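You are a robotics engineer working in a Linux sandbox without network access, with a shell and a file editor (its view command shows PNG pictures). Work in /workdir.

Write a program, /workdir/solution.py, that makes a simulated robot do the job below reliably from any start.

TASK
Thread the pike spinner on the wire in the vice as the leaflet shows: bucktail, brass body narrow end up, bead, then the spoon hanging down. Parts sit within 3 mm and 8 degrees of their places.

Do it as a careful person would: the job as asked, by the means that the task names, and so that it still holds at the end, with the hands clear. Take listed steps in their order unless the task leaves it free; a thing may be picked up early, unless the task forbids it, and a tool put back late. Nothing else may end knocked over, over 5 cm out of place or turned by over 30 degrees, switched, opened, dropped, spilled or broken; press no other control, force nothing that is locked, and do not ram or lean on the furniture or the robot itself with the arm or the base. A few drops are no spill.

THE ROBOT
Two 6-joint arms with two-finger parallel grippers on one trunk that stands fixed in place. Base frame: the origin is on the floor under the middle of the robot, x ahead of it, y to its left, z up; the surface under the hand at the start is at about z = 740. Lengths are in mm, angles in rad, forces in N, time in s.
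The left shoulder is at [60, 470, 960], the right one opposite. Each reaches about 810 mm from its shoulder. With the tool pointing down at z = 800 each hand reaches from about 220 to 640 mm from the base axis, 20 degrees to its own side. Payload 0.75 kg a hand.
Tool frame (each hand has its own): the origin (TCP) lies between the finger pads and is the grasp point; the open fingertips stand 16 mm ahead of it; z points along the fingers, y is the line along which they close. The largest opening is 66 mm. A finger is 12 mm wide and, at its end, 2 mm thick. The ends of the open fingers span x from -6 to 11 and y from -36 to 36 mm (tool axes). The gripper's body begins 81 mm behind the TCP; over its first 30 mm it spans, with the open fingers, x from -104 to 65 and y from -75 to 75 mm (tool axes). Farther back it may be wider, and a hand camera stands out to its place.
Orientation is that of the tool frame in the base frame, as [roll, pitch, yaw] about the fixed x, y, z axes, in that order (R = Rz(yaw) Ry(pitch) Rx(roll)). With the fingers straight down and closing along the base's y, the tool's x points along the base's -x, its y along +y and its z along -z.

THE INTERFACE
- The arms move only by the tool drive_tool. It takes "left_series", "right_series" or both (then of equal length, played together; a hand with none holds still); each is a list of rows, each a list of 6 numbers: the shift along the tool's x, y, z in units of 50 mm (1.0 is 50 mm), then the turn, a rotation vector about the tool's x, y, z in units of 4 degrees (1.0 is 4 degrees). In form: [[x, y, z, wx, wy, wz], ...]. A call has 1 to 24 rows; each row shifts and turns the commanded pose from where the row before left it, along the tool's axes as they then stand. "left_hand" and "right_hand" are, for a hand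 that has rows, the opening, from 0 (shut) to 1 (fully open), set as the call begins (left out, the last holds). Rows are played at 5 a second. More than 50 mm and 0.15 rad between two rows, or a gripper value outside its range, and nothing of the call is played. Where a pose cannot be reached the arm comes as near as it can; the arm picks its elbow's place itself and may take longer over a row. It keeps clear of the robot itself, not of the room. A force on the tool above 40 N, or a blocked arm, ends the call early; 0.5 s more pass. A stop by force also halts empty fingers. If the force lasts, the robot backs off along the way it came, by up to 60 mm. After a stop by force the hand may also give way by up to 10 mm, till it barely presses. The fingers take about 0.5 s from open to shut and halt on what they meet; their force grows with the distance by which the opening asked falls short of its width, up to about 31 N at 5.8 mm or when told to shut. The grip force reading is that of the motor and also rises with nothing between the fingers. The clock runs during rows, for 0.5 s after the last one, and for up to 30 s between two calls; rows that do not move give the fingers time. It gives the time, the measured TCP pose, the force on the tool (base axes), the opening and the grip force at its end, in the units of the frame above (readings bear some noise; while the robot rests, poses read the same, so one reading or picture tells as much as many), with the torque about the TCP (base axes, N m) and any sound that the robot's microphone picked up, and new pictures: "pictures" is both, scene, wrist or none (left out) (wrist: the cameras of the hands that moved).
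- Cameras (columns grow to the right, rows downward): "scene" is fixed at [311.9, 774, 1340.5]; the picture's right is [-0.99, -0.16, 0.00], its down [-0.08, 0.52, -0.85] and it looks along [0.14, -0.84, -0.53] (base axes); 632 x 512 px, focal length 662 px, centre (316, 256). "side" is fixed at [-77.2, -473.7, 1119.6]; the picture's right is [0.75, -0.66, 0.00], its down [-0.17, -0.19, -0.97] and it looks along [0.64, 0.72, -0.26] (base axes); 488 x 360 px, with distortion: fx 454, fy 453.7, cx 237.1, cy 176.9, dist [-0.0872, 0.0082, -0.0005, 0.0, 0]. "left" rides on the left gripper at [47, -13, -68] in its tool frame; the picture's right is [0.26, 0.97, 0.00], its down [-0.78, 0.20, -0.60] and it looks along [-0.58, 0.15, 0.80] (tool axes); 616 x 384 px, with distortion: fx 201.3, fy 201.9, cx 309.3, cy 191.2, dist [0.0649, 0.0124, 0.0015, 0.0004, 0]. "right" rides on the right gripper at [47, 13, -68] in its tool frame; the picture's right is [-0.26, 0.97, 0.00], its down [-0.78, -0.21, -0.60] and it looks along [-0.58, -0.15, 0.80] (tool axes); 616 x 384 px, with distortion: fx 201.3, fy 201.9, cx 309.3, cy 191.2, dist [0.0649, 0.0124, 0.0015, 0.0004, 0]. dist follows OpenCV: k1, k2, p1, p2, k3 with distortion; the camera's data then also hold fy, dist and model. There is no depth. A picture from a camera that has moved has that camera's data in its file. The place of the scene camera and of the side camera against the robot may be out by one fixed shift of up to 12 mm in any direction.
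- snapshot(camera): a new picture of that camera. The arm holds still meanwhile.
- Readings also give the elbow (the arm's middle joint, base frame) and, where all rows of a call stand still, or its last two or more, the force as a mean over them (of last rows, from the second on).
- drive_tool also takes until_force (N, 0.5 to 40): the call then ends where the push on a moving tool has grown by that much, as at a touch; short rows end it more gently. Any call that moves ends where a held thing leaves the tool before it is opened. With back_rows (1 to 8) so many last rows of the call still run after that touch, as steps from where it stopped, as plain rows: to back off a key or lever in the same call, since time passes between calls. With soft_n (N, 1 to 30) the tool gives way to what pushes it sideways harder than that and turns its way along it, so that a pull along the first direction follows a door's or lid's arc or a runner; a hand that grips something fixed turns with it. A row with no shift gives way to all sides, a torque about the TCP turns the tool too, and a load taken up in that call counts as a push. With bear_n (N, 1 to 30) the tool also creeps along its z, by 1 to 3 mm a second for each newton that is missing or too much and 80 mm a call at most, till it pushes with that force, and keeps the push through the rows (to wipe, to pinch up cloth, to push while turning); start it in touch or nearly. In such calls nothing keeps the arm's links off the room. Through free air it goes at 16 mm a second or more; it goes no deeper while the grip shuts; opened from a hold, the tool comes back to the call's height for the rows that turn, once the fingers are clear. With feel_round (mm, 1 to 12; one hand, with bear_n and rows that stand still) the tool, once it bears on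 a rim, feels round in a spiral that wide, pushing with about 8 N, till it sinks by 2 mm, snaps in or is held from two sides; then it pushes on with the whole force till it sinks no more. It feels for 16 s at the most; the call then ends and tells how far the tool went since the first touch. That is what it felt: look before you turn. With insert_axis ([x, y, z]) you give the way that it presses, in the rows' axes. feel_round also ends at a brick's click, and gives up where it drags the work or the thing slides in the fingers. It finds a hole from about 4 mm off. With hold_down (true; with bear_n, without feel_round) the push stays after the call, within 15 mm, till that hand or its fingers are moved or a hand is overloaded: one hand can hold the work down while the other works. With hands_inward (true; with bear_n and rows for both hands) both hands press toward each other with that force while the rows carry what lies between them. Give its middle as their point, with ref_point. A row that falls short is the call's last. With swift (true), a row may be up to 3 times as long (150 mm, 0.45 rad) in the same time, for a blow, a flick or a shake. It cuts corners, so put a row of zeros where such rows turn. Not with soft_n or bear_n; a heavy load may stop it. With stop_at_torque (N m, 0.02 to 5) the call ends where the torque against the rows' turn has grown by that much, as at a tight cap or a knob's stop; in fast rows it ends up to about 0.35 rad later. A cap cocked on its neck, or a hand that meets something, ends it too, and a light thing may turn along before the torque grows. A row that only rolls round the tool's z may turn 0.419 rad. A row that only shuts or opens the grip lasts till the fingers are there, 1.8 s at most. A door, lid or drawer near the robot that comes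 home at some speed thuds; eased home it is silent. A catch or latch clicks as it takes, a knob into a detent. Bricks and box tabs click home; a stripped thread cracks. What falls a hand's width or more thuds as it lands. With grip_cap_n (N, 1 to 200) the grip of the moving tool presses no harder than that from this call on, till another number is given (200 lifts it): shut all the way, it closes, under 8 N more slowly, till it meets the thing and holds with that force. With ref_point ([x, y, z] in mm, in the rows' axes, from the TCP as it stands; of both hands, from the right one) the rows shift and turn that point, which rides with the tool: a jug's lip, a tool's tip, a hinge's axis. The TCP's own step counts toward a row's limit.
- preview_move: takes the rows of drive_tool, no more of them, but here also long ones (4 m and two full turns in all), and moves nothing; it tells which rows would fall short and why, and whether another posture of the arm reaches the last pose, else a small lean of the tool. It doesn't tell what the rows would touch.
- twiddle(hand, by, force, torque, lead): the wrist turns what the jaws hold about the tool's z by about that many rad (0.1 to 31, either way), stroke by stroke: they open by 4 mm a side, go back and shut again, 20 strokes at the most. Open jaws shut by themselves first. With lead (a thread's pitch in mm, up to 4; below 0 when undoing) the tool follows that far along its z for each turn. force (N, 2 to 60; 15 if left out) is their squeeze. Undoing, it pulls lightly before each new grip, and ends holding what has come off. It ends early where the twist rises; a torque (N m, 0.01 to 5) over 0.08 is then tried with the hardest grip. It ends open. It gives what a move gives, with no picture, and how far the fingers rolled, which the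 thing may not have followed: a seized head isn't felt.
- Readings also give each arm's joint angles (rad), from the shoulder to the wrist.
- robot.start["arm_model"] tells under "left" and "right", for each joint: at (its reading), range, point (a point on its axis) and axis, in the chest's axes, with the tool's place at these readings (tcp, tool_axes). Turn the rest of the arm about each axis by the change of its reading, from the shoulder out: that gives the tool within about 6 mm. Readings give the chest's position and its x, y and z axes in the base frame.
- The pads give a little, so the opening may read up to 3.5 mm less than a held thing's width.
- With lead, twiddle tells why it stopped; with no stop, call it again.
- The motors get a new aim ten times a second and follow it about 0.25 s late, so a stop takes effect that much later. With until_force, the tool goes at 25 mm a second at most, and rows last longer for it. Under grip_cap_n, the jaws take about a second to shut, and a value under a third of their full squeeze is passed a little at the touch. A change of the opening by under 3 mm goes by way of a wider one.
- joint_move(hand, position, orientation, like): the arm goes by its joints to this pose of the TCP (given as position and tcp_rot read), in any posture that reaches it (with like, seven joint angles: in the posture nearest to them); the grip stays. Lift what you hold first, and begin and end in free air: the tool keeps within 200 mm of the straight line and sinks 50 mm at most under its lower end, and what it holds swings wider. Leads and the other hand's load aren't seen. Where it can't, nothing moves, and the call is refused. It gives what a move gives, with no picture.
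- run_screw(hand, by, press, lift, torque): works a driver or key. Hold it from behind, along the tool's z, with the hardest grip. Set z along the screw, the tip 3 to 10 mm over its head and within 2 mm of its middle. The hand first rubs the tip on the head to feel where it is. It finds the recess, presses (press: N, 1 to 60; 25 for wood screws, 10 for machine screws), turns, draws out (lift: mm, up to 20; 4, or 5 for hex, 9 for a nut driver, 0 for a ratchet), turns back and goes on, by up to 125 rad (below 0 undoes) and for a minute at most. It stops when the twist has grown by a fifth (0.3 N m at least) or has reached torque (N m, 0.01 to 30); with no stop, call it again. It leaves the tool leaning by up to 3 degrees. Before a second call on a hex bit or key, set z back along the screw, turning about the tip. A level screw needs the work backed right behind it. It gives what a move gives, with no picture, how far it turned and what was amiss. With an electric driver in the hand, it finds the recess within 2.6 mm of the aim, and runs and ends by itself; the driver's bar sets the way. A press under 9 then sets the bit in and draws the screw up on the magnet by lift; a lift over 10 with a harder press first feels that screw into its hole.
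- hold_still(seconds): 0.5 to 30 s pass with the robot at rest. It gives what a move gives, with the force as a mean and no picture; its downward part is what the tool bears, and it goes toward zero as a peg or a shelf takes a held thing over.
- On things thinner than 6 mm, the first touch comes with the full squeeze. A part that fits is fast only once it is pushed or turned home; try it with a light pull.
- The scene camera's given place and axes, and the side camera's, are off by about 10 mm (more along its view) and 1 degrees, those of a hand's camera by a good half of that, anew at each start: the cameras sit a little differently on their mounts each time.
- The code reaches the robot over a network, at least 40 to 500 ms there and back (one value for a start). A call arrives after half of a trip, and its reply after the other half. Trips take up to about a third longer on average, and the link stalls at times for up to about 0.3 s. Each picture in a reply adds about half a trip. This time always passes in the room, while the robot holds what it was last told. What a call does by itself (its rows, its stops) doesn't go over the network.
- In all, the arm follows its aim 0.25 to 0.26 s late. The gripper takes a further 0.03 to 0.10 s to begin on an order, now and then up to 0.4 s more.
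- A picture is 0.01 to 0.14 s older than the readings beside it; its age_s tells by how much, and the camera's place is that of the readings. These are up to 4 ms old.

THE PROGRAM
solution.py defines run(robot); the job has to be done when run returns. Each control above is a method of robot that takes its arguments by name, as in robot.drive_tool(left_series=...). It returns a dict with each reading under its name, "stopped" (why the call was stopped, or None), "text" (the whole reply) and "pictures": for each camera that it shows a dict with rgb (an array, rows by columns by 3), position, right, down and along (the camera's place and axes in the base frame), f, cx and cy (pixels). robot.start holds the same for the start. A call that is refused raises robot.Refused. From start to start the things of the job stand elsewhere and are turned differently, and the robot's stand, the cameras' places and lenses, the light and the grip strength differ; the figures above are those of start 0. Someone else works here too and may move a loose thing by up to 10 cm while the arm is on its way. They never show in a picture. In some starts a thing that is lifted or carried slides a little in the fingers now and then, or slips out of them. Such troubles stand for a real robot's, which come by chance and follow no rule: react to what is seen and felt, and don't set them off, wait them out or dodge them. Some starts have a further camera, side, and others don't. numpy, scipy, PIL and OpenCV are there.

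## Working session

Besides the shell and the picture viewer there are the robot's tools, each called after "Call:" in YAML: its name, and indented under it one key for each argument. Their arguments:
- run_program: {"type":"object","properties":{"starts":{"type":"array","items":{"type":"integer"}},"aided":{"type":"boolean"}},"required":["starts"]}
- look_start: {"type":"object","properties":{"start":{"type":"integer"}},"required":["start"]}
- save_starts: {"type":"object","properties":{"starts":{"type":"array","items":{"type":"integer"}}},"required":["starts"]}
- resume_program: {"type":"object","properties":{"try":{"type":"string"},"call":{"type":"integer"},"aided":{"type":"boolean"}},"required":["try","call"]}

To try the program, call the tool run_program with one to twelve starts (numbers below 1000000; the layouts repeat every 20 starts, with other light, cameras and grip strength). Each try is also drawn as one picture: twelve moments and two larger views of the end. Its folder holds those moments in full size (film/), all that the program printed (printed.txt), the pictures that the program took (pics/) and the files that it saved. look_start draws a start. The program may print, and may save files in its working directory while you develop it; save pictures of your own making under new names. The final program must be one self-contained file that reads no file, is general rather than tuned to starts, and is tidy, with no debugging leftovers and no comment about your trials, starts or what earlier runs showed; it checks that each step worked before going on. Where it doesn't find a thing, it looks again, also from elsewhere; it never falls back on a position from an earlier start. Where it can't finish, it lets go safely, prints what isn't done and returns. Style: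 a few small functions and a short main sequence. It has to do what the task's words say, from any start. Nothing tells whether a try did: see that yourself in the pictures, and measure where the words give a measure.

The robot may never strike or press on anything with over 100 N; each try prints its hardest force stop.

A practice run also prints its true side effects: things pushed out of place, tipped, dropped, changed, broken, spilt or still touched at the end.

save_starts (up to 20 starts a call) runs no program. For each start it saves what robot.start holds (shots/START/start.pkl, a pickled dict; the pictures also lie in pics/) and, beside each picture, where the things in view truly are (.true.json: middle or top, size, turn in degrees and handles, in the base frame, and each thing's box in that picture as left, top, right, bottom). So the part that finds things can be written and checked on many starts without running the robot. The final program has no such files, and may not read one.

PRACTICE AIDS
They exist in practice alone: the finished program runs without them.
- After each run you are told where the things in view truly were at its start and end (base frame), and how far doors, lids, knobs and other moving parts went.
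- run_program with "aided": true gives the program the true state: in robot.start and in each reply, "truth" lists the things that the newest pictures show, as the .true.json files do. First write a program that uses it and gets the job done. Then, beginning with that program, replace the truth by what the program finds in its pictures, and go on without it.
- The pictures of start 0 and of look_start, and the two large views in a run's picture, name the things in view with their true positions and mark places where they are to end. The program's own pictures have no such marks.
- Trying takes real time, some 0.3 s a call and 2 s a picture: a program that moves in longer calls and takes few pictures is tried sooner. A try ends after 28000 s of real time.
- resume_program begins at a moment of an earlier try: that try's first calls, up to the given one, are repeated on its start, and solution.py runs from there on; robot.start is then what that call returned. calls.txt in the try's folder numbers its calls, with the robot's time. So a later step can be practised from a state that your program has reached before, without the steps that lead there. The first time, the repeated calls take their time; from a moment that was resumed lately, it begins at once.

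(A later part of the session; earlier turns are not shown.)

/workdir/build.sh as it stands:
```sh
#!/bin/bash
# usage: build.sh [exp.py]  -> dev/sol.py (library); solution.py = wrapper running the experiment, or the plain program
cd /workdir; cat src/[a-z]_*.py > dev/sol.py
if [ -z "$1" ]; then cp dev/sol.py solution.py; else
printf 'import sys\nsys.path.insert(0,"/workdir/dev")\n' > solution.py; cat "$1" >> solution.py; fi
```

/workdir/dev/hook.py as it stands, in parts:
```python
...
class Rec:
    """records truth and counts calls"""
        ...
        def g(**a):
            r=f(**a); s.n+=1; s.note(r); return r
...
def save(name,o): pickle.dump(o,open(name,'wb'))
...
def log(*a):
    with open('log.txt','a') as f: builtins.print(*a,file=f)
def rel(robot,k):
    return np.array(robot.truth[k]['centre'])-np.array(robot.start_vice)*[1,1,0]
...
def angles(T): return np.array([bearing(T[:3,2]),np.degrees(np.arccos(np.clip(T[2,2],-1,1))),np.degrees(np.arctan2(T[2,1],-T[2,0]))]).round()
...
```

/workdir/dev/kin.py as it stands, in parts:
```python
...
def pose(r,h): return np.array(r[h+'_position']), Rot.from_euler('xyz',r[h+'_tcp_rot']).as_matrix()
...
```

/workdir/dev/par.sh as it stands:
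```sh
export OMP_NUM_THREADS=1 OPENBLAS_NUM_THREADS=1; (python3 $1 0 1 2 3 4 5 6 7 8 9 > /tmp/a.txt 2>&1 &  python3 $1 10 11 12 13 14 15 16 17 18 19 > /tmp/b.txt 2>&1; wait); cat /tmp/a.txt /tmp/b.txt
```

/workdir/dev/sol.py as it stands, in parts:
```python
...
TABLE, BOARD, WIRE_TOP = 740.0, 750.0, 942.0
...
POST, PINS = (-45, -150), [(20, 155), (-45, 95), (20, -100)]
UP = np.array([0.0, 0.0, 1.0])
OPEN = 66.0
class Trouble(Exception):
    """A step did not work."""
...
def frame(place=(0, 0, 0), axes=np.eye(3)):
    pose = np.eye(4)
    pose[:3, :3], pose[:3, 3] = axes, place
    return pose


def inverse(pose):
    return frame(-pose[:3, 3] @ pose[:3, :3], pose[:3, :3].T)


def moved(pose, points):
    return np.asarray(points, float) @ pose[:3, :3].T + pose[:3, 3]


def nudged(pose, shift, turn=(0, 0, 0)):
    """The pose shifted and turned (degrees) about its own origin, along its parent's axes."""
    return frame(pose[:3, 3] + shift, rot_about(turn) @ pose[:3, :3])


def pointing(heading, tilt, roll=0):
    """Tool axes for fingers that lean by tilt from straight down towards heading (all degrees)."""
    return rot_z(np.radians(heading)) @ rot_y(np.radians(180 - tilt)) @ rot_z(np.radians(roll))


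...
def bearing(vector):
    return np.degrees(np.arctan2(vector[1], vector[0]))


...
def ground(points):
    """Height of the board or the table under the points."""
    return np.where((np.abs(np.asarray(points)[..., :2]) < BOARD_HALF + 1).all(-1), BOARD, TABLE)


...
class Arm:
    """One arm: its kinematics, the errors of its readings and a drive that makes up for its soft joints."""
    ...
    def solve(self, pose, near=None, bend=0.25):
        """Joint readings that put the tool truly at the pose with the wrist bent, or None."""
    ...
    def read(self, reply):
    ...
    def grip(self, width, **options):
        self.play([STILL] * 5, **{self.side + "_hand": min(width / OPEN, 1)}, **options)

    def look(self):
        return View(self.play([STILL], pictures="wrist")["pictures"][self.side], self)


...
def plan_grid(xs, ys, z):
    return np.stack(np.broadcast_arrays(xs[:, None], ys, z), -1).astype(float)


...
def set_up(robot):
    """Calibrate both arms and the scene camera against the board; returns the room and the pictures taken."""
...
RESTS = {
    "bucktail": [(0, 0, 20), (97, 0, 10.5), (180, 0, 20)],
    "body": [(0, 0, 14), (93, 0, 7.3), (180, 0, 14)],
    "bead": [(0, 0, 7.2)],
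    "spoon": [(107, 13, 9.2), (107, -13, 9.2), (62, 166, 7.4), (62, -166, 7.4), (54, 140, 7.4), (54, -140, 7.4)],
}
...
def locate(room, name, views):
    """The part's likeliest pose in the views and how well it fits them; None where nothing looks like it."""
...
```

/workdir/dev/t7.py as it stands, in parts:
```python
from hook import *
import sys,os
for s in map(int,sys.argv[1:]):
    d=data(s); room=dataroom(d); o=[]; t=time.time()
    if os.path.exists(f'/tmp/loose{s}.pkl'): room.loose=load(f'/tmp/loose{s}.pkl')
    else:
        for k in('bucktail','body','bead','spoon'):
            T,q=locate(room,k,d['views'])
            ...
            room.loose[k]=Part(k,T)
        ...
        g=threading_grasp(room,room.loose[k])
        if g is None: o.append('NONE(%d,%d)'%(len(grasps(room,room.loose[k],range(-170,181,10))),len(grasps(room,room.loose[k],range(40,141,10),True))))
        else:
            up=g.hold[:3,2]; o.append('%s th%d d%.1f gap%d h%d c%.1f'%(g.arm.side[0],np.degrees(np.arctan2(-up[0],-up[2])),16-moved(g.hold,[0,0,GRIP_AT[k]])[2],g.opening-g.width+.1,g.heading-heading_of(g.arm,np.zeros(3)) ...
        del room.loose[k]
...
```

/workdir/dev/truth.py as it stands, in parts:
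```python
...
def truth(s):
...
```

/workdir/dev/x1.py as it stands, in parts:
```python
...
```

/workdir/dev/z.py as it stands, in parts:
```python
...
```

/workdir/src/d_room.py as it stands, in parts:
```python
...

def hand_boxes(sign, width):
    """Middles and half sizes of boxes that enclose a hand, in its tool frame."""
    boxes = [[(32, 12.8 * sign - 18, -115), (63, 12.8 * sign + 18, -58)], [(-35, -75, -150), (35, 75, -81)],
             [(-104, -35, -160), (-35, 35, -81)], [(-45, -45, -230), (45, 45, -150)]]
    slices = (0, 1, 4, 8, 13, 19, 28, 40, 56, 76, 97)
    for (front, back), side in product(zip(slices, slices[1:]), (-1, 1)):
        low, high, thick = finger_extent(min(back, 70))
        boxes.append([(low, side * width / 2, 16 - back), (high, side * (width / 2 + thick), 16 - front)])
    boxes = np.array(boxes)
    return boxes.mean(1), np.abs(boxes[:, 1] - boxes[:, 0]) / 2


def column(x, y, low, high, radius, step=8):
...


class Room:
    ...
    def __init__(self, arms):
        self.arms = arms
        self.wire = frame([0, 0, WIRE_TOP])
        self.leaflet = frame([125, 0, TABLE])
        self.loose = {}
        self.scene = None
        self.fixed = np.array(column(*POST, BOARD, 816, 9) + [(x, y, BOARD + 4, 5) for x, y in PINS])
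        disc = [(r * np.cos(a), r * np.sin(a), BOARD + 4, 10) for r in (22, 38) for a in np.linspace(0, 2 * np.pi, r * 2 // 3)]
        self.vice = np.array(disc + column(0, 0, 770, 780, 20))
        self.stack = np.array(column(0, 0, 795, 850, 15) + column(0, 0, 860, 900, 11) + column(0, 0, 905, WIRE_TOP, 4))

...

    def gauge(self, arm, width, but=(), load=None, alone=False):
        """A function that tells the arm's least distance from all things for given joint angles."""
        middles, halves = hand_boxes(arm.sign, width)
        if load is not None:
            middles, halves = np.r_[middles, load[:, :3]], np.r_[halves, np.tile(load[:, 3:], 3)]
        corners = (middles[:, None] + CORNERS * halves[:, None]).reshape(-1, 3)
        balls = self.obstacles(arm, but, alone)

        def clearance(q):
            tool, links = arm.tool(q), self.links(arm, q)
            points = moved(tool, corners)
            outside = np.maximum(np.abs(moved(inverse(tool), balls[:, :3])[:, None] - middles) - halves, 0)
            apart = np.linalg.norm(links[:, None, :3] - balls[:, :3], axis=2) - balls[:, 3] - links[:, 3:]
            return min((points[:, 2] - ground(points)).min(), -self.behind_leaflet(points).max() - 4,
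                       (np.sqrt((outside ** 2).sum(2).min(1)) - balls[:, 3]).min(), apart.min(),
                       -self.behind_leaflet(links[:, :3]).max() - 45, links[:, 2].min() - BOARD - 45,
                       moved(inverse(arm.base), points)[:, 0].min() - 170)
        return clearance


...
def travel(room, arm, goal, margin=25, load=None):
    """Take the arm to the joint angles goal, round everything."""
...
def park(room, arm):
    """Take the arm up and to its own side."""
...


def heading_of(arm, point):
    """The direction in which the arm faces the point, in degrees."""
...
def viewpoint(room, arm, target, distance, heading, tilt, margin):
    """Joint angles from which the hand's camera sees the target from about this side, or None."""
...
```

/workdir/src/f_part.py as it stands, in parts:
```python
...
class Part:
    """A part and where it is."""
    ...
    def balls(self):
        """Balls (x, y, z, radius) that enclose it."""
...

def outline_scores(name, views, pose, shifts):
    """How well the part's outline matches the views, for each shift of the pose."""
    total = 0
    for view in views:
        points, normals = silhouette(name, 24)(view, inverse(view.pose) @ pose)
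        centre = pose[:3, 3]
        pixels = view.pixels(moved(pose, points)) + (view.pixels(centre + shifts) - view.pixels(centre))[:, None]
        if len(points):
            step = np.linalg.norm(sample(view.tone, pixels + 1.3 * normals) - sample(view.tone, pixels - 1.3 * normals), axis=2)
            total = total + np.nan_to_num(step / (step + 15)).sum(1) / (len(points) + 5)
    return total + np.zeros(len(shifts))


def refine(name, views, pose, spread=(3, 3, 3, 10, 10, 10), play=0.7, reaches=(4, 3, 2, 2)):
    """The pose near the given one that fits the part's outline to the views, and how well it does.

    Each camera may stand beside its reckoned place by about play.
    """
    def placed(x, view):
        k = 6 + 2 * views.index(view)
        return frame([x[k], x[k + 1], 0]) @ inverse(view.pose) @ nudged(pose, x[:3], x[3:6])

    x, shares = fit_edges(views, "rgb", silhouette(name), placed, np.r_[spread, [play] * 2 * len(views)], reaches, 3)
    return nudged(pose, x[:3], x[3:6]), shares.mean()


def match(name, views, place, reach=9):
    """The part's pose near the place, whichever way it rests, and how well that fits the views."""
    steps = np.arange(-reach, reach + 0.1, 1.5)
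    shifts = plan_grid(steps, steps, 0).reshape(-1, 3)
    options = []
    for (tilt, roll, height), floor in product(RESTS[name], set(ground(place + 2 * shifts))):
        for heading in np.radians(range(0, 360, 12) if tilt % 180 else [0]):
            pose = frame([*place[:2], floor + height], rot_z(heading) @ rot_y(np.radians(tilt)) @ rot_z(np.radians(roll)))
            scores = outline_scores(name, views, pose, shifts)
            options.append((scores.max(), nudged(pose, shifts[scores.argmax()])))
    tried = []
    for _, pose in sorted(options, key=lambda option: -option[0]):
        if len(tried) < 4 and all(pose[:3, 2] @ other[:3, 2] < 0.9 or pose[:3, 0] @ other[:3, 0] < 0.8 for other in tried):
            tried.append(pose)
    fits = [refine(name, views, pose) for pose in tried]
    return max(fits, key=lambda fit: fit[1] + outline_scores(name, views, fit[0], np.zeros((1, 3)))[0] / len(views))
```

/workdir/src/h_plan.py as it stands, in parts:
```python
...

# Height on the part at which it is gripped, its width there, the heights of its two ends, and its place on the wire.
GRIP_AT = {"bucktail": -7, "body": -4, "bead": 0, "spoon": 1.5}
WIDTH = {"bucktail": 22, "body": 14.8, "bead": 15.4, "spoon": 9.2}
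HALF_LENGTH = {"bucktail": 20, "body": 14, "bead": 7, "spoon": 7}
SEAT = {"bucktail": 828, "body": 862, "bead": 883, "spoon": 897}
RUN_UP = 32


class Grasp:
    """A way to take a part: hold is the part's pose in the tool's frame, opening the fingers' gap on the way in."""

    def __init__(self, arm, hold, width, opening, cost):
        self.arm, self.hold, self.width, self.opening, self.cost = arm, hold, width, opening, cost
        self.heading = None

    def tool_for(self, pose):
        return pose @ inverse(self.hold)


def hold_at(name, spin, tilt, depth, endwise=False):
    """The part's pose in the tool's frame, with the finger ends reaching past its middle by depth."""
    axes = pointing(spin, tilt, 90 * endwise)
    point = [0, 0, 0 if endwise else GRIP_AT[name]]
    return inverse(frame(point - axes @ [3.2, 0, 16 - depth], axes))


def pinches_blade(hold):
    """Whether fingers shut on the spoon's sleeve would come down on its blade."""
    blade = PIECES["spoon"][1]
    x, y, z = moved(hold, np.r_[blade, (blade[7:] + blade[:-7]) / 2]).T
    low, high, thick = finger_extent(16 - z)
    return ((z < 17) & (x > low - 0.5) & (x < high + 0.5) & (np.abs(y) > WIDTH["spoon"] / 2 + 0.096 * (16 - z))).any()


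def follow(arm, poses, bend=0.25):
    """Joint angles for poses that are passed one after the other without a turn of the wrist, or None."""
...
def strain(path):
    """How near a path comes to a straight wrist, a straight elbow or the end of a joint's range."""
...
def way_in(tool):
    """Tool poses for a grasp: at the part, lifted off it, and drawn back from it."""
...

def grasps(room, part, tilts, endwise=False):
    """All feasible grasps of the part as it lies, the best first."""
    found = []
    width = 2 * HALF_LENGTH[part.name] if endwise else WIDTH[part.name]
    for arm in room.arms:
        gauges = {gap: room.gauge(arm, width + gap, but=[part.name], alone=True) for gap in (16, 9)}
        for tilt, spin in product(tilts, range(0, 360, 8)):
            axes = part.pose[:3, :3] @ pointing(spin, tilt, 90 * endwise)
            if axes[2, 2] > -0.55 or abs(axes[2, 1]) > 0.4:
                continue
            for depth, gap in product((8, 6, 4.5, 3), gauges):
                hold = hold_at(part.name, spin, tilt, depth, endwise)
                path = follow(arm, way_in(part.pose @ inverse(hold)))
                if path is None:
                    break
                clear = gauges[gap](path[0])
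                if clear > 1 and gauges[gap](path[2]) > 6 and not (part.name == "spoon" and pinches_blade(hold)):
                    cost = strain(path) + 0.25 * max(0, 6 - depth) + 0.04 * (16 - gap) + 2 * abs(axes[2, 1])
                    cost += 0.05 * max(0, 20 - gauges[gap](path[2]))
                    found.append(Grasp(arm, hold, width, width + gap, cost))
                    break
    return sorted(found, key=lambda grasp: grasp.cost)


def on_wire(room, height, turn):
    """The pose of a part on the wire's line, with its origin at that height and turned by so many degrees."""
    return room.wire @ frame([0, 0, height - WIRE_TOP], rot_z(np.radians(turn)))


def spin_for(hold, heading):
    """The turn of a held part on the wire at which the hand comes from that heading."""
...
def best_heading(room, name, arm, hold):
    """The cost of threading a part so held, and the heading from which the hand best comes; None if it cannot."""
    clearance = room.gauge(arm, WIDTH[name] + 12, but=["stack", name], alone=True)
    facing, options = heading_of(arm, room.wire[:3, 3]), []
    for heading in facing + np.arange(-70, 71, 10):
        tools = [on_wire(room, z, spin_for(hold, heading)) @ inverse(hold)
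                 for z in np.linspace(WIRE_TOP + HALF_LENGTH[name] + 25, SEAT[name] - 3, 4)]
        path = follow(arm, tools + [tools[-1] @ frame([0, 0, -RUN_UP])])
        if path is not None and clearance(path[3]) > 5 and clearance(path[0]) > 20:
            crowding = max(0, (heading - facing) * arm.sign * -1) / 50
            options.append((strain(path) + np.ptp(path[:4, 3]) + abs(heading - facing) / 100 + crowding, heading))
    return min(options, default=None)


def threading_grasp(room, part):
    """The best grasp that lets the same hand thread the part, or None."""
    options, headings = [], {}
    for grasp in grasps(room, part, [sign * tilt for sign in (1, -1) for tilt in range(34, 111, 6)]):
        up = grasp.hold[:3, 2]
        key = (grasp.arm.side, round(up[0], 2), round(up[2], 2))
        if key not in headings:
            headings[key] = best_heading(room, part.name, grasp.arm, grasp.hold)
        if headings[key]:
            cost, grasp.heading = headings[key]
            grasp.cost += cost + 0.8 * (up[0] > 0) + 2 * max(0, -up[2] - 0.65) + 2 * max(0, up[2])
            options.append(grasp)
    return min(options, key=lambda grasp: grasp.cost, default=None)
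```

View /workdir/v/a.png

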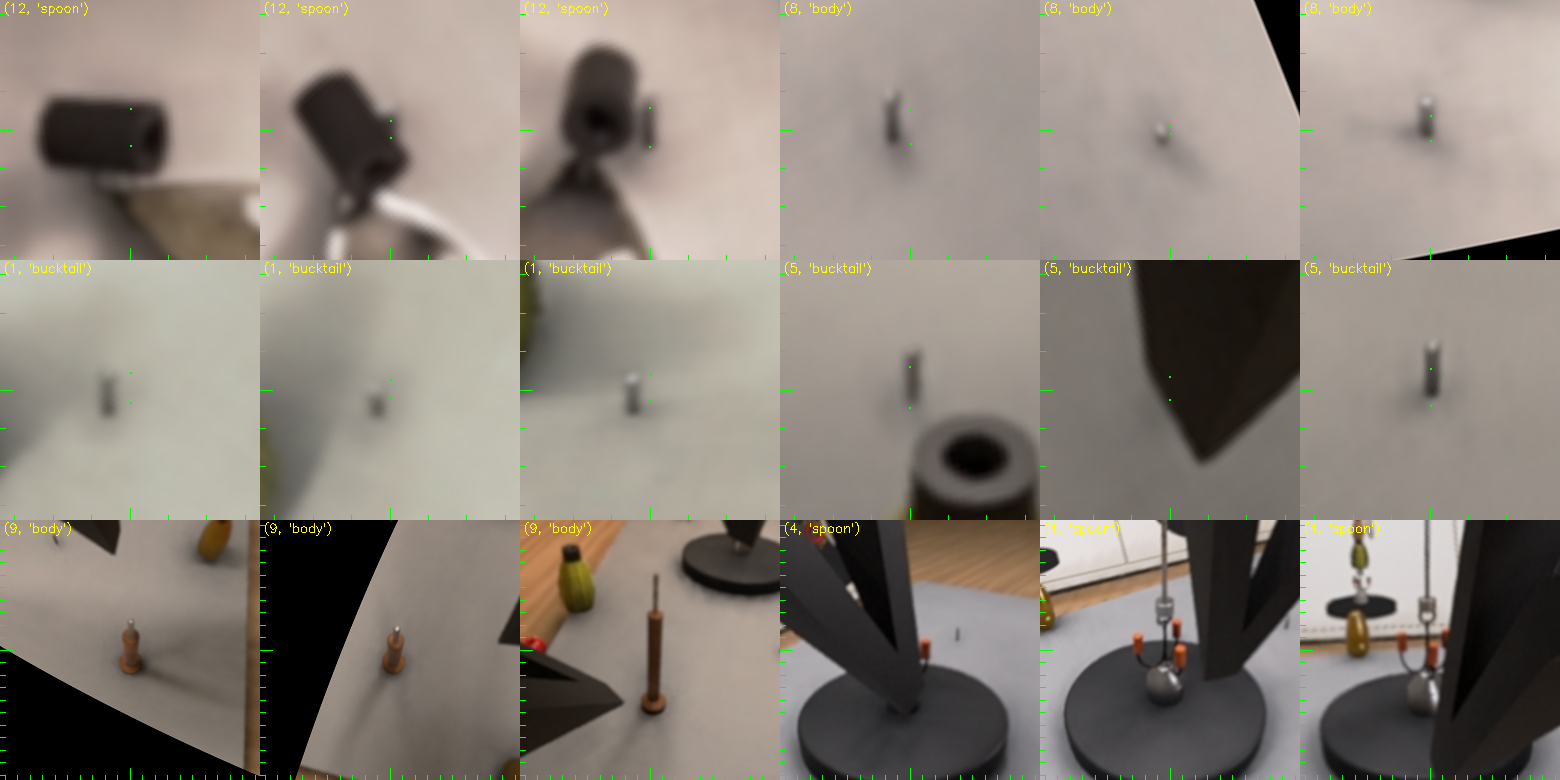

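```bash
cd /workdir; python3 - <<'E'
s=open('src/d_room.py').read()
s=s.replace("column(*POST, BOARD, 816, 9) + [(x, y, BOARD + 4, 5) for x, y in PINS])","column(*POST, BOARD, 814, 8) + [(x, y, BOARD + z, 2.5) for x, y in PINS for z in (3, 7)])")
open('src/d_room.py','w').write(s)
s=open('src/h_plan.py').read()
a=s.index('# Height on the part'); b=s.index('def pinches_blade')
s=s[:a]+'''HALF_LENGTH = {"bucktail": 20, "body": 14, "bead": 7, "spoon": 7}
SEAT = {"bucktail": 828, "body": 862, "bead": 883, "spoon": 897}
RUN_UP = 32
# Where a part can be pinched: the point on it, its width there, whether across or along the bore, and a cost.
PINCHES = {
    "bucktail": [((0, 0, -7), 22, 0, 0), ((0, 0, 0), 21, 0, 1)],
    "body": [((0, 0, -4), 14.8, 0, 0)],
    "bead": [((0, 0, 0), 15.4, 0, 0)],
    "spoon": [((0, 0, 1.5), 9.2, 0, 0)],
}
CARRYING_PINCHES = {
    "bucktail": [((0, 0, 0), 40, 90, 1)],
    "body": [((0, 0, 0), 28, 90, 1)],
    "bead": [((0, 0, 0), 14, 90, 0.5)],
    "spoon": [((14, 0, -28), 26, 0, 1)],
}


class Grasp:
    """A way to take a part: hold is the part's pose in the tool's frame, opening the fingers' gap on the way in."""

    def __init__(self, arm, hold, width, opening, cost):
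        self.arm, self.hold, self.width, self.opening, self.cost = arm, hold, width, opening, cost
        self.heading = None

    def tool_for(self, pose):
        return pose @ inverse(self.hold)


'''+s[b:]
s=s.replace("WIDTH[\"spoon\"] / 2","4.6").replace("WIDTH[name] + 12","36")
a=s.index('def grasps('); b=s.index('def on_wire')
s=s[:a]+'''def deepest_grasp(arm, part, point, axes, width, gauges):
    """The grasp with these tool axes (in the part's frame) that reaches farthest past the point, or None."""
    rising = part.pose[2, :3] @ axes
    for depth, gap in product((8, 6, 5, 4, 3, 2.2), gauges):
        hold = inverse(frame(point - axes @ [3.2 - 0.45 * (8 - depth) * rising[0], 0, 16 - depth], axes))
        path = follow(arm, way_in(part.pose @ inverse(hold)))
        if path is None or gauges[gap](path[2]) < -5:
            return None
        if gauges[gap](path[0]) > 0.4 and gauges[gap](path[2]) > 6 and not (width < 10 and pinches_blade(hold)):
            cost = strain(path) + 0.3 * max(0, 6 - depth) + 0.05 * (16 - gap) + 2 * abs(rising[1])
            return Grasp(arm, hold, width, width + gap, cost + 0.05 * max(0, 20 - gauges[gap](path[2])))
    return None


def grasps(room, part, pinches, tilts):
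    """All feasible grasps of the part as it lies, the best first."""
    found = []
    for arm, (point, width, roll, extra) in product(room.arms, pinches):
        gauges = {gap: room.gauge(arm, width + gap, but=[part.name], alone=True) for gap in (16, 9)}
        for tilt, spin in product(tilts, bearing(part.pose[2]) + np.arange(0, 360, 9)):
            axes = pointing(spin, tilt, roll)
            rising = part.pose[2, :3] @ axes
            on_edges = width != 26 or abs(axes[1, 1]) > 0.97
            if rising[2] < -0.45 and abs(rising[1]) < 0.4 and on_edges:
                grasp = deepest_grasp(arm, part, point, axes, width, gauges)
                if grasp:
                    grasp.cost += extra
                    found.append(grasp)
    return sorted(found, key=lambda grasp: grasp.cost)


'''+s[b:]
s=s.replace("grasps(room, part, [sign * tilt for sign in (1, -1) for tilt in range(34, 111, 6)])","grasps(room, part, PINCHES[part.name], [sign * tilt for sign in (1, -1) for tilt in range(34, 113, 6)])")
open('src/h_plan.py','w').write(s)
s=open('dev/t7.py').read()
s=s.replace("len(grasps(room,room.loose[k],range(-170,181,10))),len(grasps(room,room.loose[k],range(40,141,10),True))","len(grasps(room,room.loose[k],PINCHES[k],range(-170,181,10))),len(grasps(room,room.loose[k],CARRYING_PINCHES[k],range(-170,181,10)))").replace("GRIP_AT[k]","PINCHES[k][0][0][2]")
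s=s.replace("    t=time.time()\n    for k in list","    t=time.time()\n    for k,p in room.loose.items():\n        tl=angles(p.pose)[1]; p.pose[2,3]=ground(p.pose[:3,3])+min(RESTS[k],key=lambda r:abs(r[0]-tl))[2]\n    for k in list")
open('dev/t7.py','w').write(s)
E
./build.sh dev/x1.py; cd dev; bash par.sh t7.py
```

```text
0 l th34 d8.0 gap16 h0 c0.6 | r th45 d8.0 gap16 h0 c0.4 | l th34 d5.0 gap16 h0 c0.7 | r th112 d5.0 gap9 h-10 c3.1 15
1 l th-33 d8.0 gap16 h-29 c2.3 | l th52 d8.0 gap16 h-49 c0.7 | NONE(230,141) | NONE(42,8) 17
2 l th34 d8.0 gap16 h0 c0.6 | r th40 d8.0 gap16 h0 c0.3 | l th34 d5.0 gap16 h0 c0.7 | r th94 d6.0 gap16 h0 c0.1 10
3 r th34 d8.0 gap16 h0 c0.5 | r th34 d8.0 gap16 h0 c0.4 | l th40 d5.0 gap16 h0 c0.6 | r th40 d6.0 gap9 h0 c0.8 15
4 l th34 d8.0 gap16 h0 c0.6 | l th45 d8.0 gap16 h-29 c1.0 | r th45 d5.0 gap16 h0 c0.6 | l th88 d6.0 gap16 h0 c0.3 8
5 l th40 d8.0 gap16 h0 c0.6 | r th88 d6.0 gap16 h0 c0.0 | r th34 d5.0 gap16 h0 c0.7 | l th82 d6.0 gap16 h0 c0.6 10
6 l th58 d8.0 gap16 h-60 c0.8 | l th52 d8.0 gap16 h-50 c0.7 | l th34 d5.0 gap9 h0 c1.3 | l th112 d6.0 gap16 h0 c1.9 14
7 l th58 d8.0 gap16 h-59 c0.8 | NONE(40,14) | l th34 d5.0 gap16 h0 c0.8 | r th76 d6.0 gap16 h20 c1.6 10
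8 l th34 d8.0 gap16 h0 c0.5 | l th34 d8.0 gap16 h0 c0.4 | l th34 d5.0 gap16 h0 c0.9 | l th112 d6.0 gap9 h0 c1.9 8
9 r th40 d8.0 gap16 h0 c0.6 | r th40 d6.0 gap16 h0 c0.5 | l th45 d2.2 gap16 h-30 c2.3 | l th88 d6.0 gap16 h0 c0.0 11
10 r th40 d8.0 gap16 h0 c0.5 | NONE(6,0) | l th34 d5.0 gap16 h0 c0.7 | r th112 d4.0 gap9 h-10 c3.3 14
11 l th52 d8.0 gap16 h-59 c0.8 | l th52 d8.0 gap16 h-49 c0.7 | l th52 d5.0 gap16 h-39 c0.9 | l th82 d6.0 gap16 h0 c0.2 16
12 r th34 d8.0 gap16 h0 c0.6 | l th40 d8.0 gap16 h0 c0.3 | r th34 d5.0 gap16 h0 c0.7 | l th112 d6.0 gap16 h0 c1.5 13
13 r th40 d8.0 gap16 h0 c0.5 | l th52 d6.0 gap16 h-30 c0.5 | l th40 d5.0 gap16 h0 c0.5 | r th-52 d6.0 gap16 h30 c1.3 12
14 l th52 d8.0 gap16 h-49 c0.7 | r th40 d8.0 gap16 h0 c0.4 | l th52 d5.0 gap16 h-39 c1.2 | l th88 d4.0 gap16 h0 c0.9 11
15 l th34 d8.0 gap16 h0 c0.6 | l th34 d8.0 gap16 h0 c0.4 | r th40 d5.0 gap16 h0 c0.5 | l th94 d5.0 gap16 h0 c0.9 12
16 l th88 d8.0 gap16 h0 c0.3 | l th40 d8.0 gap16 h0 c0.3 | r th40 d3.0 gap16 h0 c1.4 | r th45 d4.0 gap9 h0 c1.9 12
17 l th40 d8.0 gap16 h0 c0.7 | l th45 d8.0 gap16 h-20 c0.5 | l th52 d3.0 gap16 h-30 c1.6 | r th94 d6.0 gap16 h0 c0.9 6
18 NONE(34,0) | r th34 d8.0 gap16 h0 c0.6 | l th40 d4.0 gap16 h0 c0.9 | r th100 d6.0 gap16 h0 c1.1 6
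19 l th58 d8.0 gap16 h-60 c0.8 | l th52 d8.0 gap16 h-50 c0.9 | l th52 d5.0 gap16 h-40 c0.9 | l th52 d6.0 gap16 h-40 c0.6 7
```

```bash
cd /workdir; python3 - <<'E'
s=open('src/d_room.py').read()
s=s.replace('''def hand_boxes(sign, width):
    """Middles and half sizes of boxes that enclose a hand, in its tool frame."""''','''def hand_boxes(sign, width, stroke):
    """Middles and half sizes of boxes that enclose a hand whose fingers close by stroke, in its tool frame."""''')
s=s.replace("(low, side * width / 2, 16 - back)","(low, side * (width - stroke) / 2, 16 - back)")
s=s.replace("load=None, alone=False):","load=None, alone=False, stroke=0):").replace("hand_boxes(arm.sign, width)","hand_boxes(arm.sign, width, stroke)")
open('src/d_room.py','w').write(s)
s=open('src/h_plan.py').read()
s=s.replace("but=[part.name], alone=True) for gap","but=[part.name], alone=True, stroke=gap) for gap")
s=s.replace("def threading_grasp(room, part):","def threading_grasp(room, part, favoured=None):").replace("+ 2 * max(0, up[2])\n","+ 2 * max(0, up[2])\n            grasp.cost -= 0.7 * (grasp.arm is favoured)\n")
open('src/h_plan.py','w').write(s)
s=open('src/f_part.py').read()
s=s.replace("def refine(name, views, pose, spread=(3, 3, 3, 10, 10, 10), play=0.7, reaches=(4, 3, 2, 2)):","def refine(name, views, pose, spread, play, reaches=(4, 3, 2, 2)):")
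s=s.replace('''    fits = [refine(name, views, pose) for pose in tried]
    return max(fits, key=lambda fit: fit[1] + outline_scores(name, views, fit[0], np.zeros((1, 3)))[0] / len(views))
''','''    fits = [refine(name, views, pose, [3, 3, 0.7] + [0.1 if stands(pose) else 10] * 3, 1) for pose in tried]
    return max(fits, key=lambda fit: fit[1] + outline_scores(name, views, fit[0], np.zeros((1, 3)))[0] / len(views)
               - 0.15 * (fit[0][2, 2] < -0.9))
''')
s=s.replace('''def outline_scores(''','''def stands(pose):
    return abs(pose[2, 2]) > 0.995


def outline_scores(''')
open('src/f_part.py','w').write(s)
E
cat > src/i_pick.py <<'E'
# ---------------------------------------------------------------- picking up

def survey(room, views, names):
    """Note where the named parts are, from pictures of the whole table."""
    for name in names:
        pose, fit = locate(room, name, views)
        if fit > 0.5:
            room.loose[name] = Part(name, pose)


def only(room, arm):
    """Clear the table for this arm."""
    for other in room.arms:
        if other is not arm:
            park(room, other)
    arm.grip(OPEN)


def look_closely(room, arm, part, sides=((-40, 38), (40, 38), (0, 12))):
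    """Pictures of the part from nearby, from several sides."""
    views, target = [], moved(part.pose, [4, 0, -10] if part.name == "spoon" else [0, 0, 0])
    for turn, tilt in sides:
        q = viewpoint(room, arm, target, 140, heading_of(arm, target) + turn, tilt, 15)
        if q is not None:
            travel(room, arm, q, 20)
            views.append(arm.look())
    return views


def recheck(arm, part, reach):
    """Correct the part's pose by a picture from where the hand is; it has to be there still."""
    view = arm.look()
    steps = np.arange(-reach, reach + 0.1, 0.75)
    shifts = plan_grid(steps, steps, 0).reshape(-1, 3) @ view.pose[:3, :3].T
    shift = shifts[(outline_scores(part.name, [view], part.pose, shifts) - 0.01 * np.linalg.norm(shifts, axis=1)).argmax()]
    turn = 0.1 if stands(part.pose) or part.name == "bead" else 2
    pose, fit = refine(part.name, [view], nudged(part.pose, shift), [0.3, 0.3, 0.3, turn, turn, turn], 0.01, (3, 2))
    if fit < 0.4:
        raise Trouble(f"the {part.name} is not where it was")
    part.pose = pose


def pick(room, part, grasp):
    """Take the part and lift it; grasp.hold then tells how it sits in the hand."""
    arm = grasp.arm
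    travel(room, arm, follow(arm, way_in(grasp.tool_for(part.pose)))[2], 15)
    arm.go(way_in(grasp.tool_for(part.pose))[2], within=2)
    recheck(arm, part, 6)
    arm.grip(grasp.opening)
    arm.go(way_in(grasp.tool_for(part.pose))[2], within=1.5)
    arm.go(grasp.tool_for(part.pose) @ frame([0, 0, -8]), within=1.5, tries=2)
    recheck(arm, part, 1.5)
    arm.go(grasp.tool_for(part.pose), within=0.7, tries=3, pace=4)
    grasp.hold = inverse(arm.tool()) @ part.pose
    arm.grip(grasp.width + 4)
    arm.grip(0)
    tool = arm.tool()
    for pose in (nudged(tool, 14 * UP), nudged(tool @ frame([0, 0, -RUN_UP]), 14 * UP)):
        arm.go(pose, tries=1)
    if abs(arm.width - grasp.width + 1.5) > 3.5:
        raise Trouble(f"the {part.name} is not between the fingers")
    del room.loose[part.name]


def load_of(name, hold):
    """Balls that enclose a held part, in the tool's frame."""
    return Part(name, hold).balls()


E
cat > dev/x2.py <<'E'
from hook import *
def run(robot):
    robot=Rec(robot); robot.start_vice=robot.truth['vice']['centre']; D=[]
    room,views=set_up(robot); names=list(SEAT); survey(room,views,names)
    go=Arm.go
    def go2(s,pose,**k):
        n=robot.n; e=go(s,pose,**k); log('   go',s.side[0],robot.n-n,e,'lead',(s.lead*1000).round().astype(int).tolist()); return e
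    Arm.go=go2
    rc=sol.recheck
    def rc2(arm,part,reach):
        p=part.pose; rc(arm,part,reach); log('   recheck',part.pose[:3,3]-p[:3,3])
    sol.recheck=rc2
    for k in names:
      try:
        part=room.loose[k]; g=threading_grasp(room,part)
        if g is None: log(k,'no grasp'); continue
        arm=g.arm; only(room,arm); V=look_closely(room,arm,part); part.pose,q=match(k,V,part.pose[:3,3]); g=threading_grasp(room,part,arm); arm=g.arm; only(room,arm)
        log(k,arm.side,q,part.pose[:3,3],angles(part.pose),'hold',g.hold[:3,3],g.hold[:3,2]); pick(room,part,g); log('  width',arm.width,'hold',g.hold[:3,3])
        back=arm.joints; hov=g.tool_for(on_wire(room,WIRE_TOP+HALF_LENGTH[k]+10,spin_for(g.hold,g.heading)))
        travel(room,arm,arm.solve(nudged(hov,15*UP)),20,load_of(k,g.hold)); arm.go(hov,within=.5)
        other=[a for a in room.arms if a is not arm][0]; tip=room.wire[:3,3]
        q=viewpoint(room,other,tip+[0,0,5],140,heading_of(other,tip),78,12)
        if q is not None: travel(room,other,q,20)
        else: log('no observer')
        a,b=arm.look(),other.look(); b.fingers.append((inverse(b.pose)@arm.tool(),arm.width))
        D.append(dict(k=k,views=[a,b],hold=g.hold,tool=arm.tool(),width=arm.width,truth=rel(robot,k))); log('  width',arm.width,'part',(arm.tool()@g.hold)[:3,3],rel(robot,k))
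        park(room,other); arm.go(nudged(hov,15*UP),tries=1); travel(room,arm,back,20,load_of(k,g.hold)); t=g.tool_for(part.pose)
        arm.go(nudged(t,14*UP)); arm.go(nudged(t,1*UP),pace=4); arm.grip(g.opening); arm.go(t@frame([0,0,-32]),tries=1); room.loose[k]=part
      except Trouble as e: log(k,'TROUBLE',e)
    for d in D:
        for v in d['views']: v.__dict__={k:x for k,x in v.__dict__.items() if k not in('tone','warmth','light')}
    save('hover.pkl',D)
E
./build.sh dev/x2.py
```

```text
(no output)
```

Call:
run_program:
  starts: [4,5,16]
  aided: true

```text
start 4: the program crashed; ended at 423 s after 235 calls; force stops 0; side effects: spinner blade is still touched; picture: runs/012_start4/film.png
truly, at the start (base frame, mm): yellow bucktail middle [532.0, 301.0, 760.0], turned 135.0 degrees; brass spinner body middle [621.0, 72.0, 764.0], turned 40.0 degrees; red bead middle [457.0, -153.0, 757.0], turned 59.0 degrees; spinner spoon middle [447.0, 88.0, 758.0], turned -71.0 degrees; spinner vice middle [520.0, 50.0, 846.0], turned -90.0 degrees; spinner board middle [520.0, 50.0, 779.0], turned -90.0 degrees; pike spinner leaflet middle [765.0, 32.0, 873.0], turned -95.0 degrees
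truly, at the end (base frame, mm): yellow bucktail middle [533.0, 301.0, 760.0], turned 138.0 degrees; brass spinner body middle [621.0, 72.0, 764.0], turned 42.0 degrees; red bead middle [456.0, -153.0, 757.0], turned 47.0 degrees; spinner spoon middle [439.0, 58.0, 927.0], turned 170.0 degrees; spinner vice middle [520.0, 50.0, 846.0], turned -90.0 degrees; spinner board middle [520.0, 50.0, 779.0], turned -90.0 degrees; pike spinner leaflet middle [765.0, 32.0, 873.0], turned -95.0 degrees
Traceback (most recent call last):
  File "solution.py", line 22, in run
    travel(room,arm,arm.solve(nudged(hov,15*UP)),20,load_of(k,g.hold)); arm.go(hov,within=.5)
    ~~~~~~^^^^^^^^^^^^^^^^^^^^^^^^^^^^^^^^^^^^^^^^^^^^^^^^^^^^^^^^^^^^
  File "/workdir/dev/sol.py", line 452, in travel
    arm.swing(q)
    ~~~~~~~~~^^^
  File "/workdir/dev/sol.py", line 296, in swing
    reply = self.robot.joint_move(hand=self.side, position=pose[:3, 3].tolist(), orientation=turn.tolist(),
  File "/workdir/dev/hook.py", line 14, in g
    r=f(**a); s.n+=1; s.note(r); return r
Refused: it found no way there; nothing moved

start 5: the program crashed; ended at 234 s after 134 calls; force stops 0; side effects: spinner body is still touched; picture: runs/012_start5/film.png
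truly, at the start (base frame, mm): yellow bucktail middle [522.0, 154.0, 770.0], turned -144.0 degrees; brass spinner body middle [533.0, -285.0, 747.0], turned 23.0 degrees; red bead middle [543.0, -201.0, 757.0], turned -83.0 degrees; spinner spoon middle [367.0, -37.0, 744.0], turned 27.0 degrees; spinner vice middle [520.0, -50.0, 846.0], turned -90.0 degrees; spinner board middle [520.0, -50.0, 779.0], turned -90.0 degrees; pike spinner leaflet middle [771.0, -68.0, 873.0], turned -95.0 degrees
truly, at the end (base frame, mm): yellow bucktail middle [522.0, 152.0, 770.0], turned -146.0 degrees; brass spinner body middle [591.0, -180.0, 860.0], turned 57.0 degrees; red bead middle [543.0, -201.0, 757.0], turned -83.0 degrees; spinner spoon middle [367.0, -37.0, 744.0], turned 27.0 degrees; spinner vice middle [520.0, -50.0, 846.0], turned -90.0 degrees; spinner board middle [520.0, -50.0, 779.0], turned -90.0 degrees; pike spinner leaflet middle [771.0, -68.0, 873.0], turned -95.0 degrees
Traceback (most recent call last):
  File "solution.py", line 22, in run
    travel(room,arm,arm.solve(nudged(hov,15*UP)),20,load_of(k,g.hold)); arm.go(hov,within=.5)
    ~~~~~~^^^^^^^^^^^^^^^^^^^^^^^^^^^^^^^^^^^^^^^^^^^^^^^^^^^^^^^^^^^^
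  File "/workdir/dev/sol.py", line 452, in travel
    arm.swing(q)
    ~~~~~~~~~^^^
  File "/workdir/dev/sol.py", line 296, in swing
    reply = self.robot.joint_move(hand=self.side, position=pose[:3, 3].tolist(), orientation=turn.tolist(),
  File "/workdir/dev/hook.py", line 14, in g
    r=f(**a); s.n+=1; s.note(r); return r
Refused: it found no way there; nothing moved

start 16: the program crashed; ended at 111 s after 65 calls; force stops 0; side effects: spinner tail is still touched; picture: runs/012_start16/film.png
truly, at the start (base frame, mm): yellow bucktail middle [505.0, 261.0, 750.0], turned -174.0 degrees; brass spinner body middle [575.0, 116.0, 764.0], turned -12.0 degrees; red bead middle [589.0, -218.0, 747.0], turned -11.0 degrees; spinner spoon middle [457.0, -145.0, 751.0], turned -172.0 degrees; spinner vice middle [570.0, 0.0, 846.0], turned -90.0 degrees; spinner board middle [570.0, 0.0, 779.0], turned -90.0 degrees
truly, at the end (base frame, mm): yellow bucktail middle [590.0, 153.0, 868.0], turned -30.0 degrees; brass spinner body middle [575.0, 116.0, 764.0], turned -12.0 degrees; red bead middle [589.0, -218.0, 747.0], turned -11.0 degrees; spinner spoon middle [457.0, -145.0, 751.0], turned -172.0 degrees; spinner vice middle [570.0, 0.0, 846.0], turned -90.0 degrees; spinner board middle [570.0, 0.0, 779.0], turned -90.0 degrees; pike spinner leaflet middle [842.0, 26.0, 873.0], turned -87.0 degrees
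Traceback (most recent call last):
  File "solution.py", line 22, in run
    travel(room,arm,arm.solve(nudged(hov,15*UP)),20,load_of(k,g.hold)); arm.go(hov,within=.5)
    ~~~~~~^^^^^^^^^^^^^^^^^^^^^^^^^^^^^^^^^^^^^^^^^^^^^^^^^^^^^^^^^^^^
  File "/workdir/dev/sol.py", line 452, in travel
    arm.swing(q)
    ~~~~~~~~~^^^
  File "/workdir/dev/sol.py", line 296, in swing
    reply = self.robot.joint_move(hand=self.side, position=pose[:3, 3].tolist(), orientation=turn.tolist(),
  File "/workdir/dev/hook.py", line 14, in g
    r=f(**a); s.n+=1; s.note(r); return r
Refused: it found no way there; nothing moved
```

```bash
cd /workdir; cat runs/012_start4/log.txt | cut -c1-150; grep -v "go " runs/012_start{5,16}/log.txt -h| cut -c1-150
```

```text
bucktail left 0.7780751313311528 [ 13.66 251.43 760.28] [ 13.   0. -13.] hold [-0.71  0.    2.2 ] [-0.56  0.   -0.83]
   go l 1 [0.18 0.69 0.37] lead [[-4, -11, -5, -3, 0, -2], [4, 11, 5, 2, 2, 0]]
   recheck [-0.63  0.73  0.92]
   go l 1 [0.5  0.09 1.17] lead [[-4, -11, -5, -3, 0, -6], [4, 11, 2, 2, 7, 0]]
   go l 2 [ 1.56 -1.31  1.74] lead [[-4, -11, -14, 2, 3, -8], [4, 11, 2, 4, 7, -4]]
   recheck [-0.    0.4   0.37]
   go l 3 [-0.18 -0.1   0.94] lead [[-5, -14, -10, -3, 1, -8], [4, 9, 4, 4, 7, -2]]
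   go l 1 [ 0.03 -0.54  0.11] lead [[-5, -15, -10, -3, 1, -11], [4, 9, 4, 6, 5, -2]]
   go l 1 [0.48 1.22 0.47] lead [[-5, -18, -10, -3, 1, -11], [1, 9, 7, 4, 0, -2]]
  width 20.0 hold [-1.06  0.02  1.31]
   go l 4 [-1.18 -0.25 -2.69] lead [[-5, -15, -5, -3, -6, -9], [5, 9, 4, 2, 0, 3]]
  width 19.8 part [  0.38   0.03 975.21] [ -4.   1. 974.]
   go l 1 [ 2.53 -1.21  1.82] lead [[-5, -12, -10, -3, -6, -9], [5, 9, 4, 2, -3, 3]]
   go l 4 [ 0.89 -0.14  0.73] lead [[-7, -12, -8, -4, -4, -12], [5, 10, 3, 4, -1, 1]]
   go l 4 [-1.02  0.56 -1.03] lead [[-9, -12, -8, -7, -3, -12], [4, 13, 8, 4, -2, 0]]
   go l 1 [1.74 0.17 2.57] lead [[-9, -13, -8, -7, -3, -11], [4, 13, 5, 2, 1, 0]]
body left 0.9333333333333332 [103.4   22.71 763.77] [ 54.   0. -54.] hold [ 0.32 -0.    5.22] [-0.72  0.   -0.69]
   go l 4 [ 0.75 -0.5   1.58] lead [[-6, -16, -12, -7, -3, -9], [4, 11, 2, 7, -1, 5]]
   recheck [0.51 0.21 0.25]
   go l 1 [-0.95 -0.85  0.18] lead [[-6, -16, -12, -1, -3, -9], [4, 11, 2, 7, -1, 5]]
   go l 1 [-0.17 -0.53 -0.32] lead [[-6, -16, -18, -6, -3, -9], [3, 15, 2, 7, 4, 10]]
   recheck [0.25 0.03 0.27]
   go l 3 [-0.07 -0.13  0.25] lead [[-6, -18, -13, 1, -2, -9], [5, 12, 6, 1, 4, 4]]
   go l 1 [ 2.29 -0.49  1.14] lead [[-6, -14, -13, -4, -2, -9], [5, 12, 0, 1, 6, 10]]
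   go l 1 [-0.69 -0.17  0.32] lead [[-5, -16, -13, -4, -3, -3], [5, 12, 3, 0, 6, 10]]
  width 13.1 hold [ 0.07 -0.13  5.11]
   go l 4 [-1.41 -0.7  -0.5 ] lead [[-6, -17, -7, 1, -1, -2], [3, 12, 11, 3, 1, 10]]
  width 13.1 part [  0.06   0.73 966.06] [ -4.   2. 966.]
   go l 1 [ 1.61 -0.95  2.06] lead [[-6, -16, -11, 3, -1, -2], [3, 12, 11, 3, -2, 8]]
   go l 2 [-0.09 -0.56  0.44] lead [[-6, -17, -8, 5, -1, -2], [5, 11, 12, 3, -2, 6]]
   go l 3 [0.12 0.08 0.64] lead [[-6, -17, -12, 5, -3, 0], [5, 11, 12, 2, -2, 1]]
   go l 1 [ 2.04 -1.56  4.07] lead [[-7, -17, -12, 5, 0, -4], [5, 11, 7, 5, -2, 1]]
bead right 1.0 [ -64.1  -203.32  758.1 ] [ 56.   0. -56.] hold [ 3.85 -0.   10.  ] [-0.72  0.   -0.69]
   go r 3 [-0.48  0.43  0.06] lead [[-4, -14, -5, -2, -1, -5], [6, 8, 5, 8, 2, 2]]
   recheck [-0.01 -0.29 -0.85]
   go r 1 [ 0.89 -0.29  0.5 ] lead [[-4, -14, -5, -2, -1, -8], [6, 7, 5, 8, 1, 2]]
   go r 1 [ 0.74 -0.19 -0.82] lead [[-4, -14, -7, -2, -2, -7], [5, 9, 5, 8, 1, 2]]
   recheck [-0.24 -0.02  0.25]
   go r 3 [-0.5  -0.76 -0.83] lead [[-4, -14, -6, -2, -1, -7], [5, 11, 5, 7, -1, 2]]
   go r 1 [-0.6   0.5   1.16] lead [[-4, -15, -6, 1, -1, -7], [5, 11, 6, 7, 2, 2]]
   go r 1 [ 0.79 -0.31  0.5 ] lead [[-5, -16, -6, 4, -1, -7], [5, 11, 6, 7, 2, 6]]
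  width 14.1 hold [5.06 0.41 9.97]
   go r 4 [0.74 0.49 0.68] lead [[-5, -20, -5, -4, -10, -7], [6, 9, 12, 7, -3, 9]]
  width 14.1 part [ -1.2   -0.31 959.11] [ -1.   0. 959.]
   go r 1 [ 0.63 -0.59  0.38] lead [[-5, -23, 1, -4, -10, -7], [6, 9, 12, 7, -8, 9]]
   go r 4 [0.15 0.72 0.41] lead [[-4, -19, -3, 1, -4, -6], [5, 9, 10, 7, 2, 4]]
   go r 2 [0.48 0.59 0.38] lead [[-4, -19, -7, 1, -4, -10], [6, 10, 10, 7, 3, 4]]
   go r 1 [-0.03  0.96 -0.36] lead [[-3, -18, -7, -2, -4, -10], [6, 10, 8, 7, 2, 9]]
spoon left 0.9094779711218068 [-88.16  51.79 759.39] [147. 107.  13.] hold [ 4.41 -0.   10.05] [-1.    0.   -0.03]
   go l 1 [-0.41  0.1  -0.34] lead [[-6, -18, -12, 5, -2, -8], [5, 11, 8, 5, -2, 1]]
   recheck [-0.28 -1.18  0.19]
   go l 1 [ 0.43  0.45 -0.12] lead [[-6, -18, -12, 0, -2, -8], [5, 11, 9, 5, -2, 7]]
   go l 1 [0.3  0.07 0.2 ] lead [[-6, -18, -13, -6, -1, -8], [5, 11, 9, 5, -2, 12]]
   recheck [-0.08  0.    0.08]
   go l 1 [-0.59  0.07 -0.08] lead [[-5, -18, -9, -11, -6, -8], [5, 9, 9, 5, -2, 12]]
   go l 1 [ 1.17  0.11 -0.08] lead [[-5, -16, -9, -11, -6, -5], [5, 9, 5, 2, 2, 12]]
   go l 1 [-0.61 -0.1  -2.14] lead [[-5, -13, -9, -11, -6, -5], [8, 9, 5, -4, 1, 12]]
  width 8.5 hold [3.92 0.26 9.93]
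bucktail left 0.9077366609588454 [  2.19 203.93 769.88] [ 49.   0. -49.] hold [-1.3  -0.    2.64] [-0.64  0.   -0.77]
   recheck [-0.23 -0.2   0.09]
   recheck [ 0.02 -0.05 -0.29]
  width 19.8 hold [-2.9   1.23  4.13]
  width 20.1 part [ -1.03   0.22 971.25] [ -1.   0. 971.]
body right 0.9083333333333332 [  13.29 -235.85  747.26] [-69.  93.  -3.] hold [-0.88  0.    9.86] [-1.    0.   -0.03]
   recheck [ 0.4   0.55 -0.2 ]
   recheck [-0.34 -0.22  0.12]
  width 13.1 hold [-0.37  0.23 10.07]
bucktail left 0.8283242258652095 [-63.87 260.64 751.52] [88. 93.  8.] hold [-3.8   0.    7.76] [-1.    0.   -0.03]
   recheck [-0.76 -0.36  0.09]
   recheck [ 0.1  -0.06  0.12]
  width 19.9 hold [-3.91 -0.35  7.45]
```

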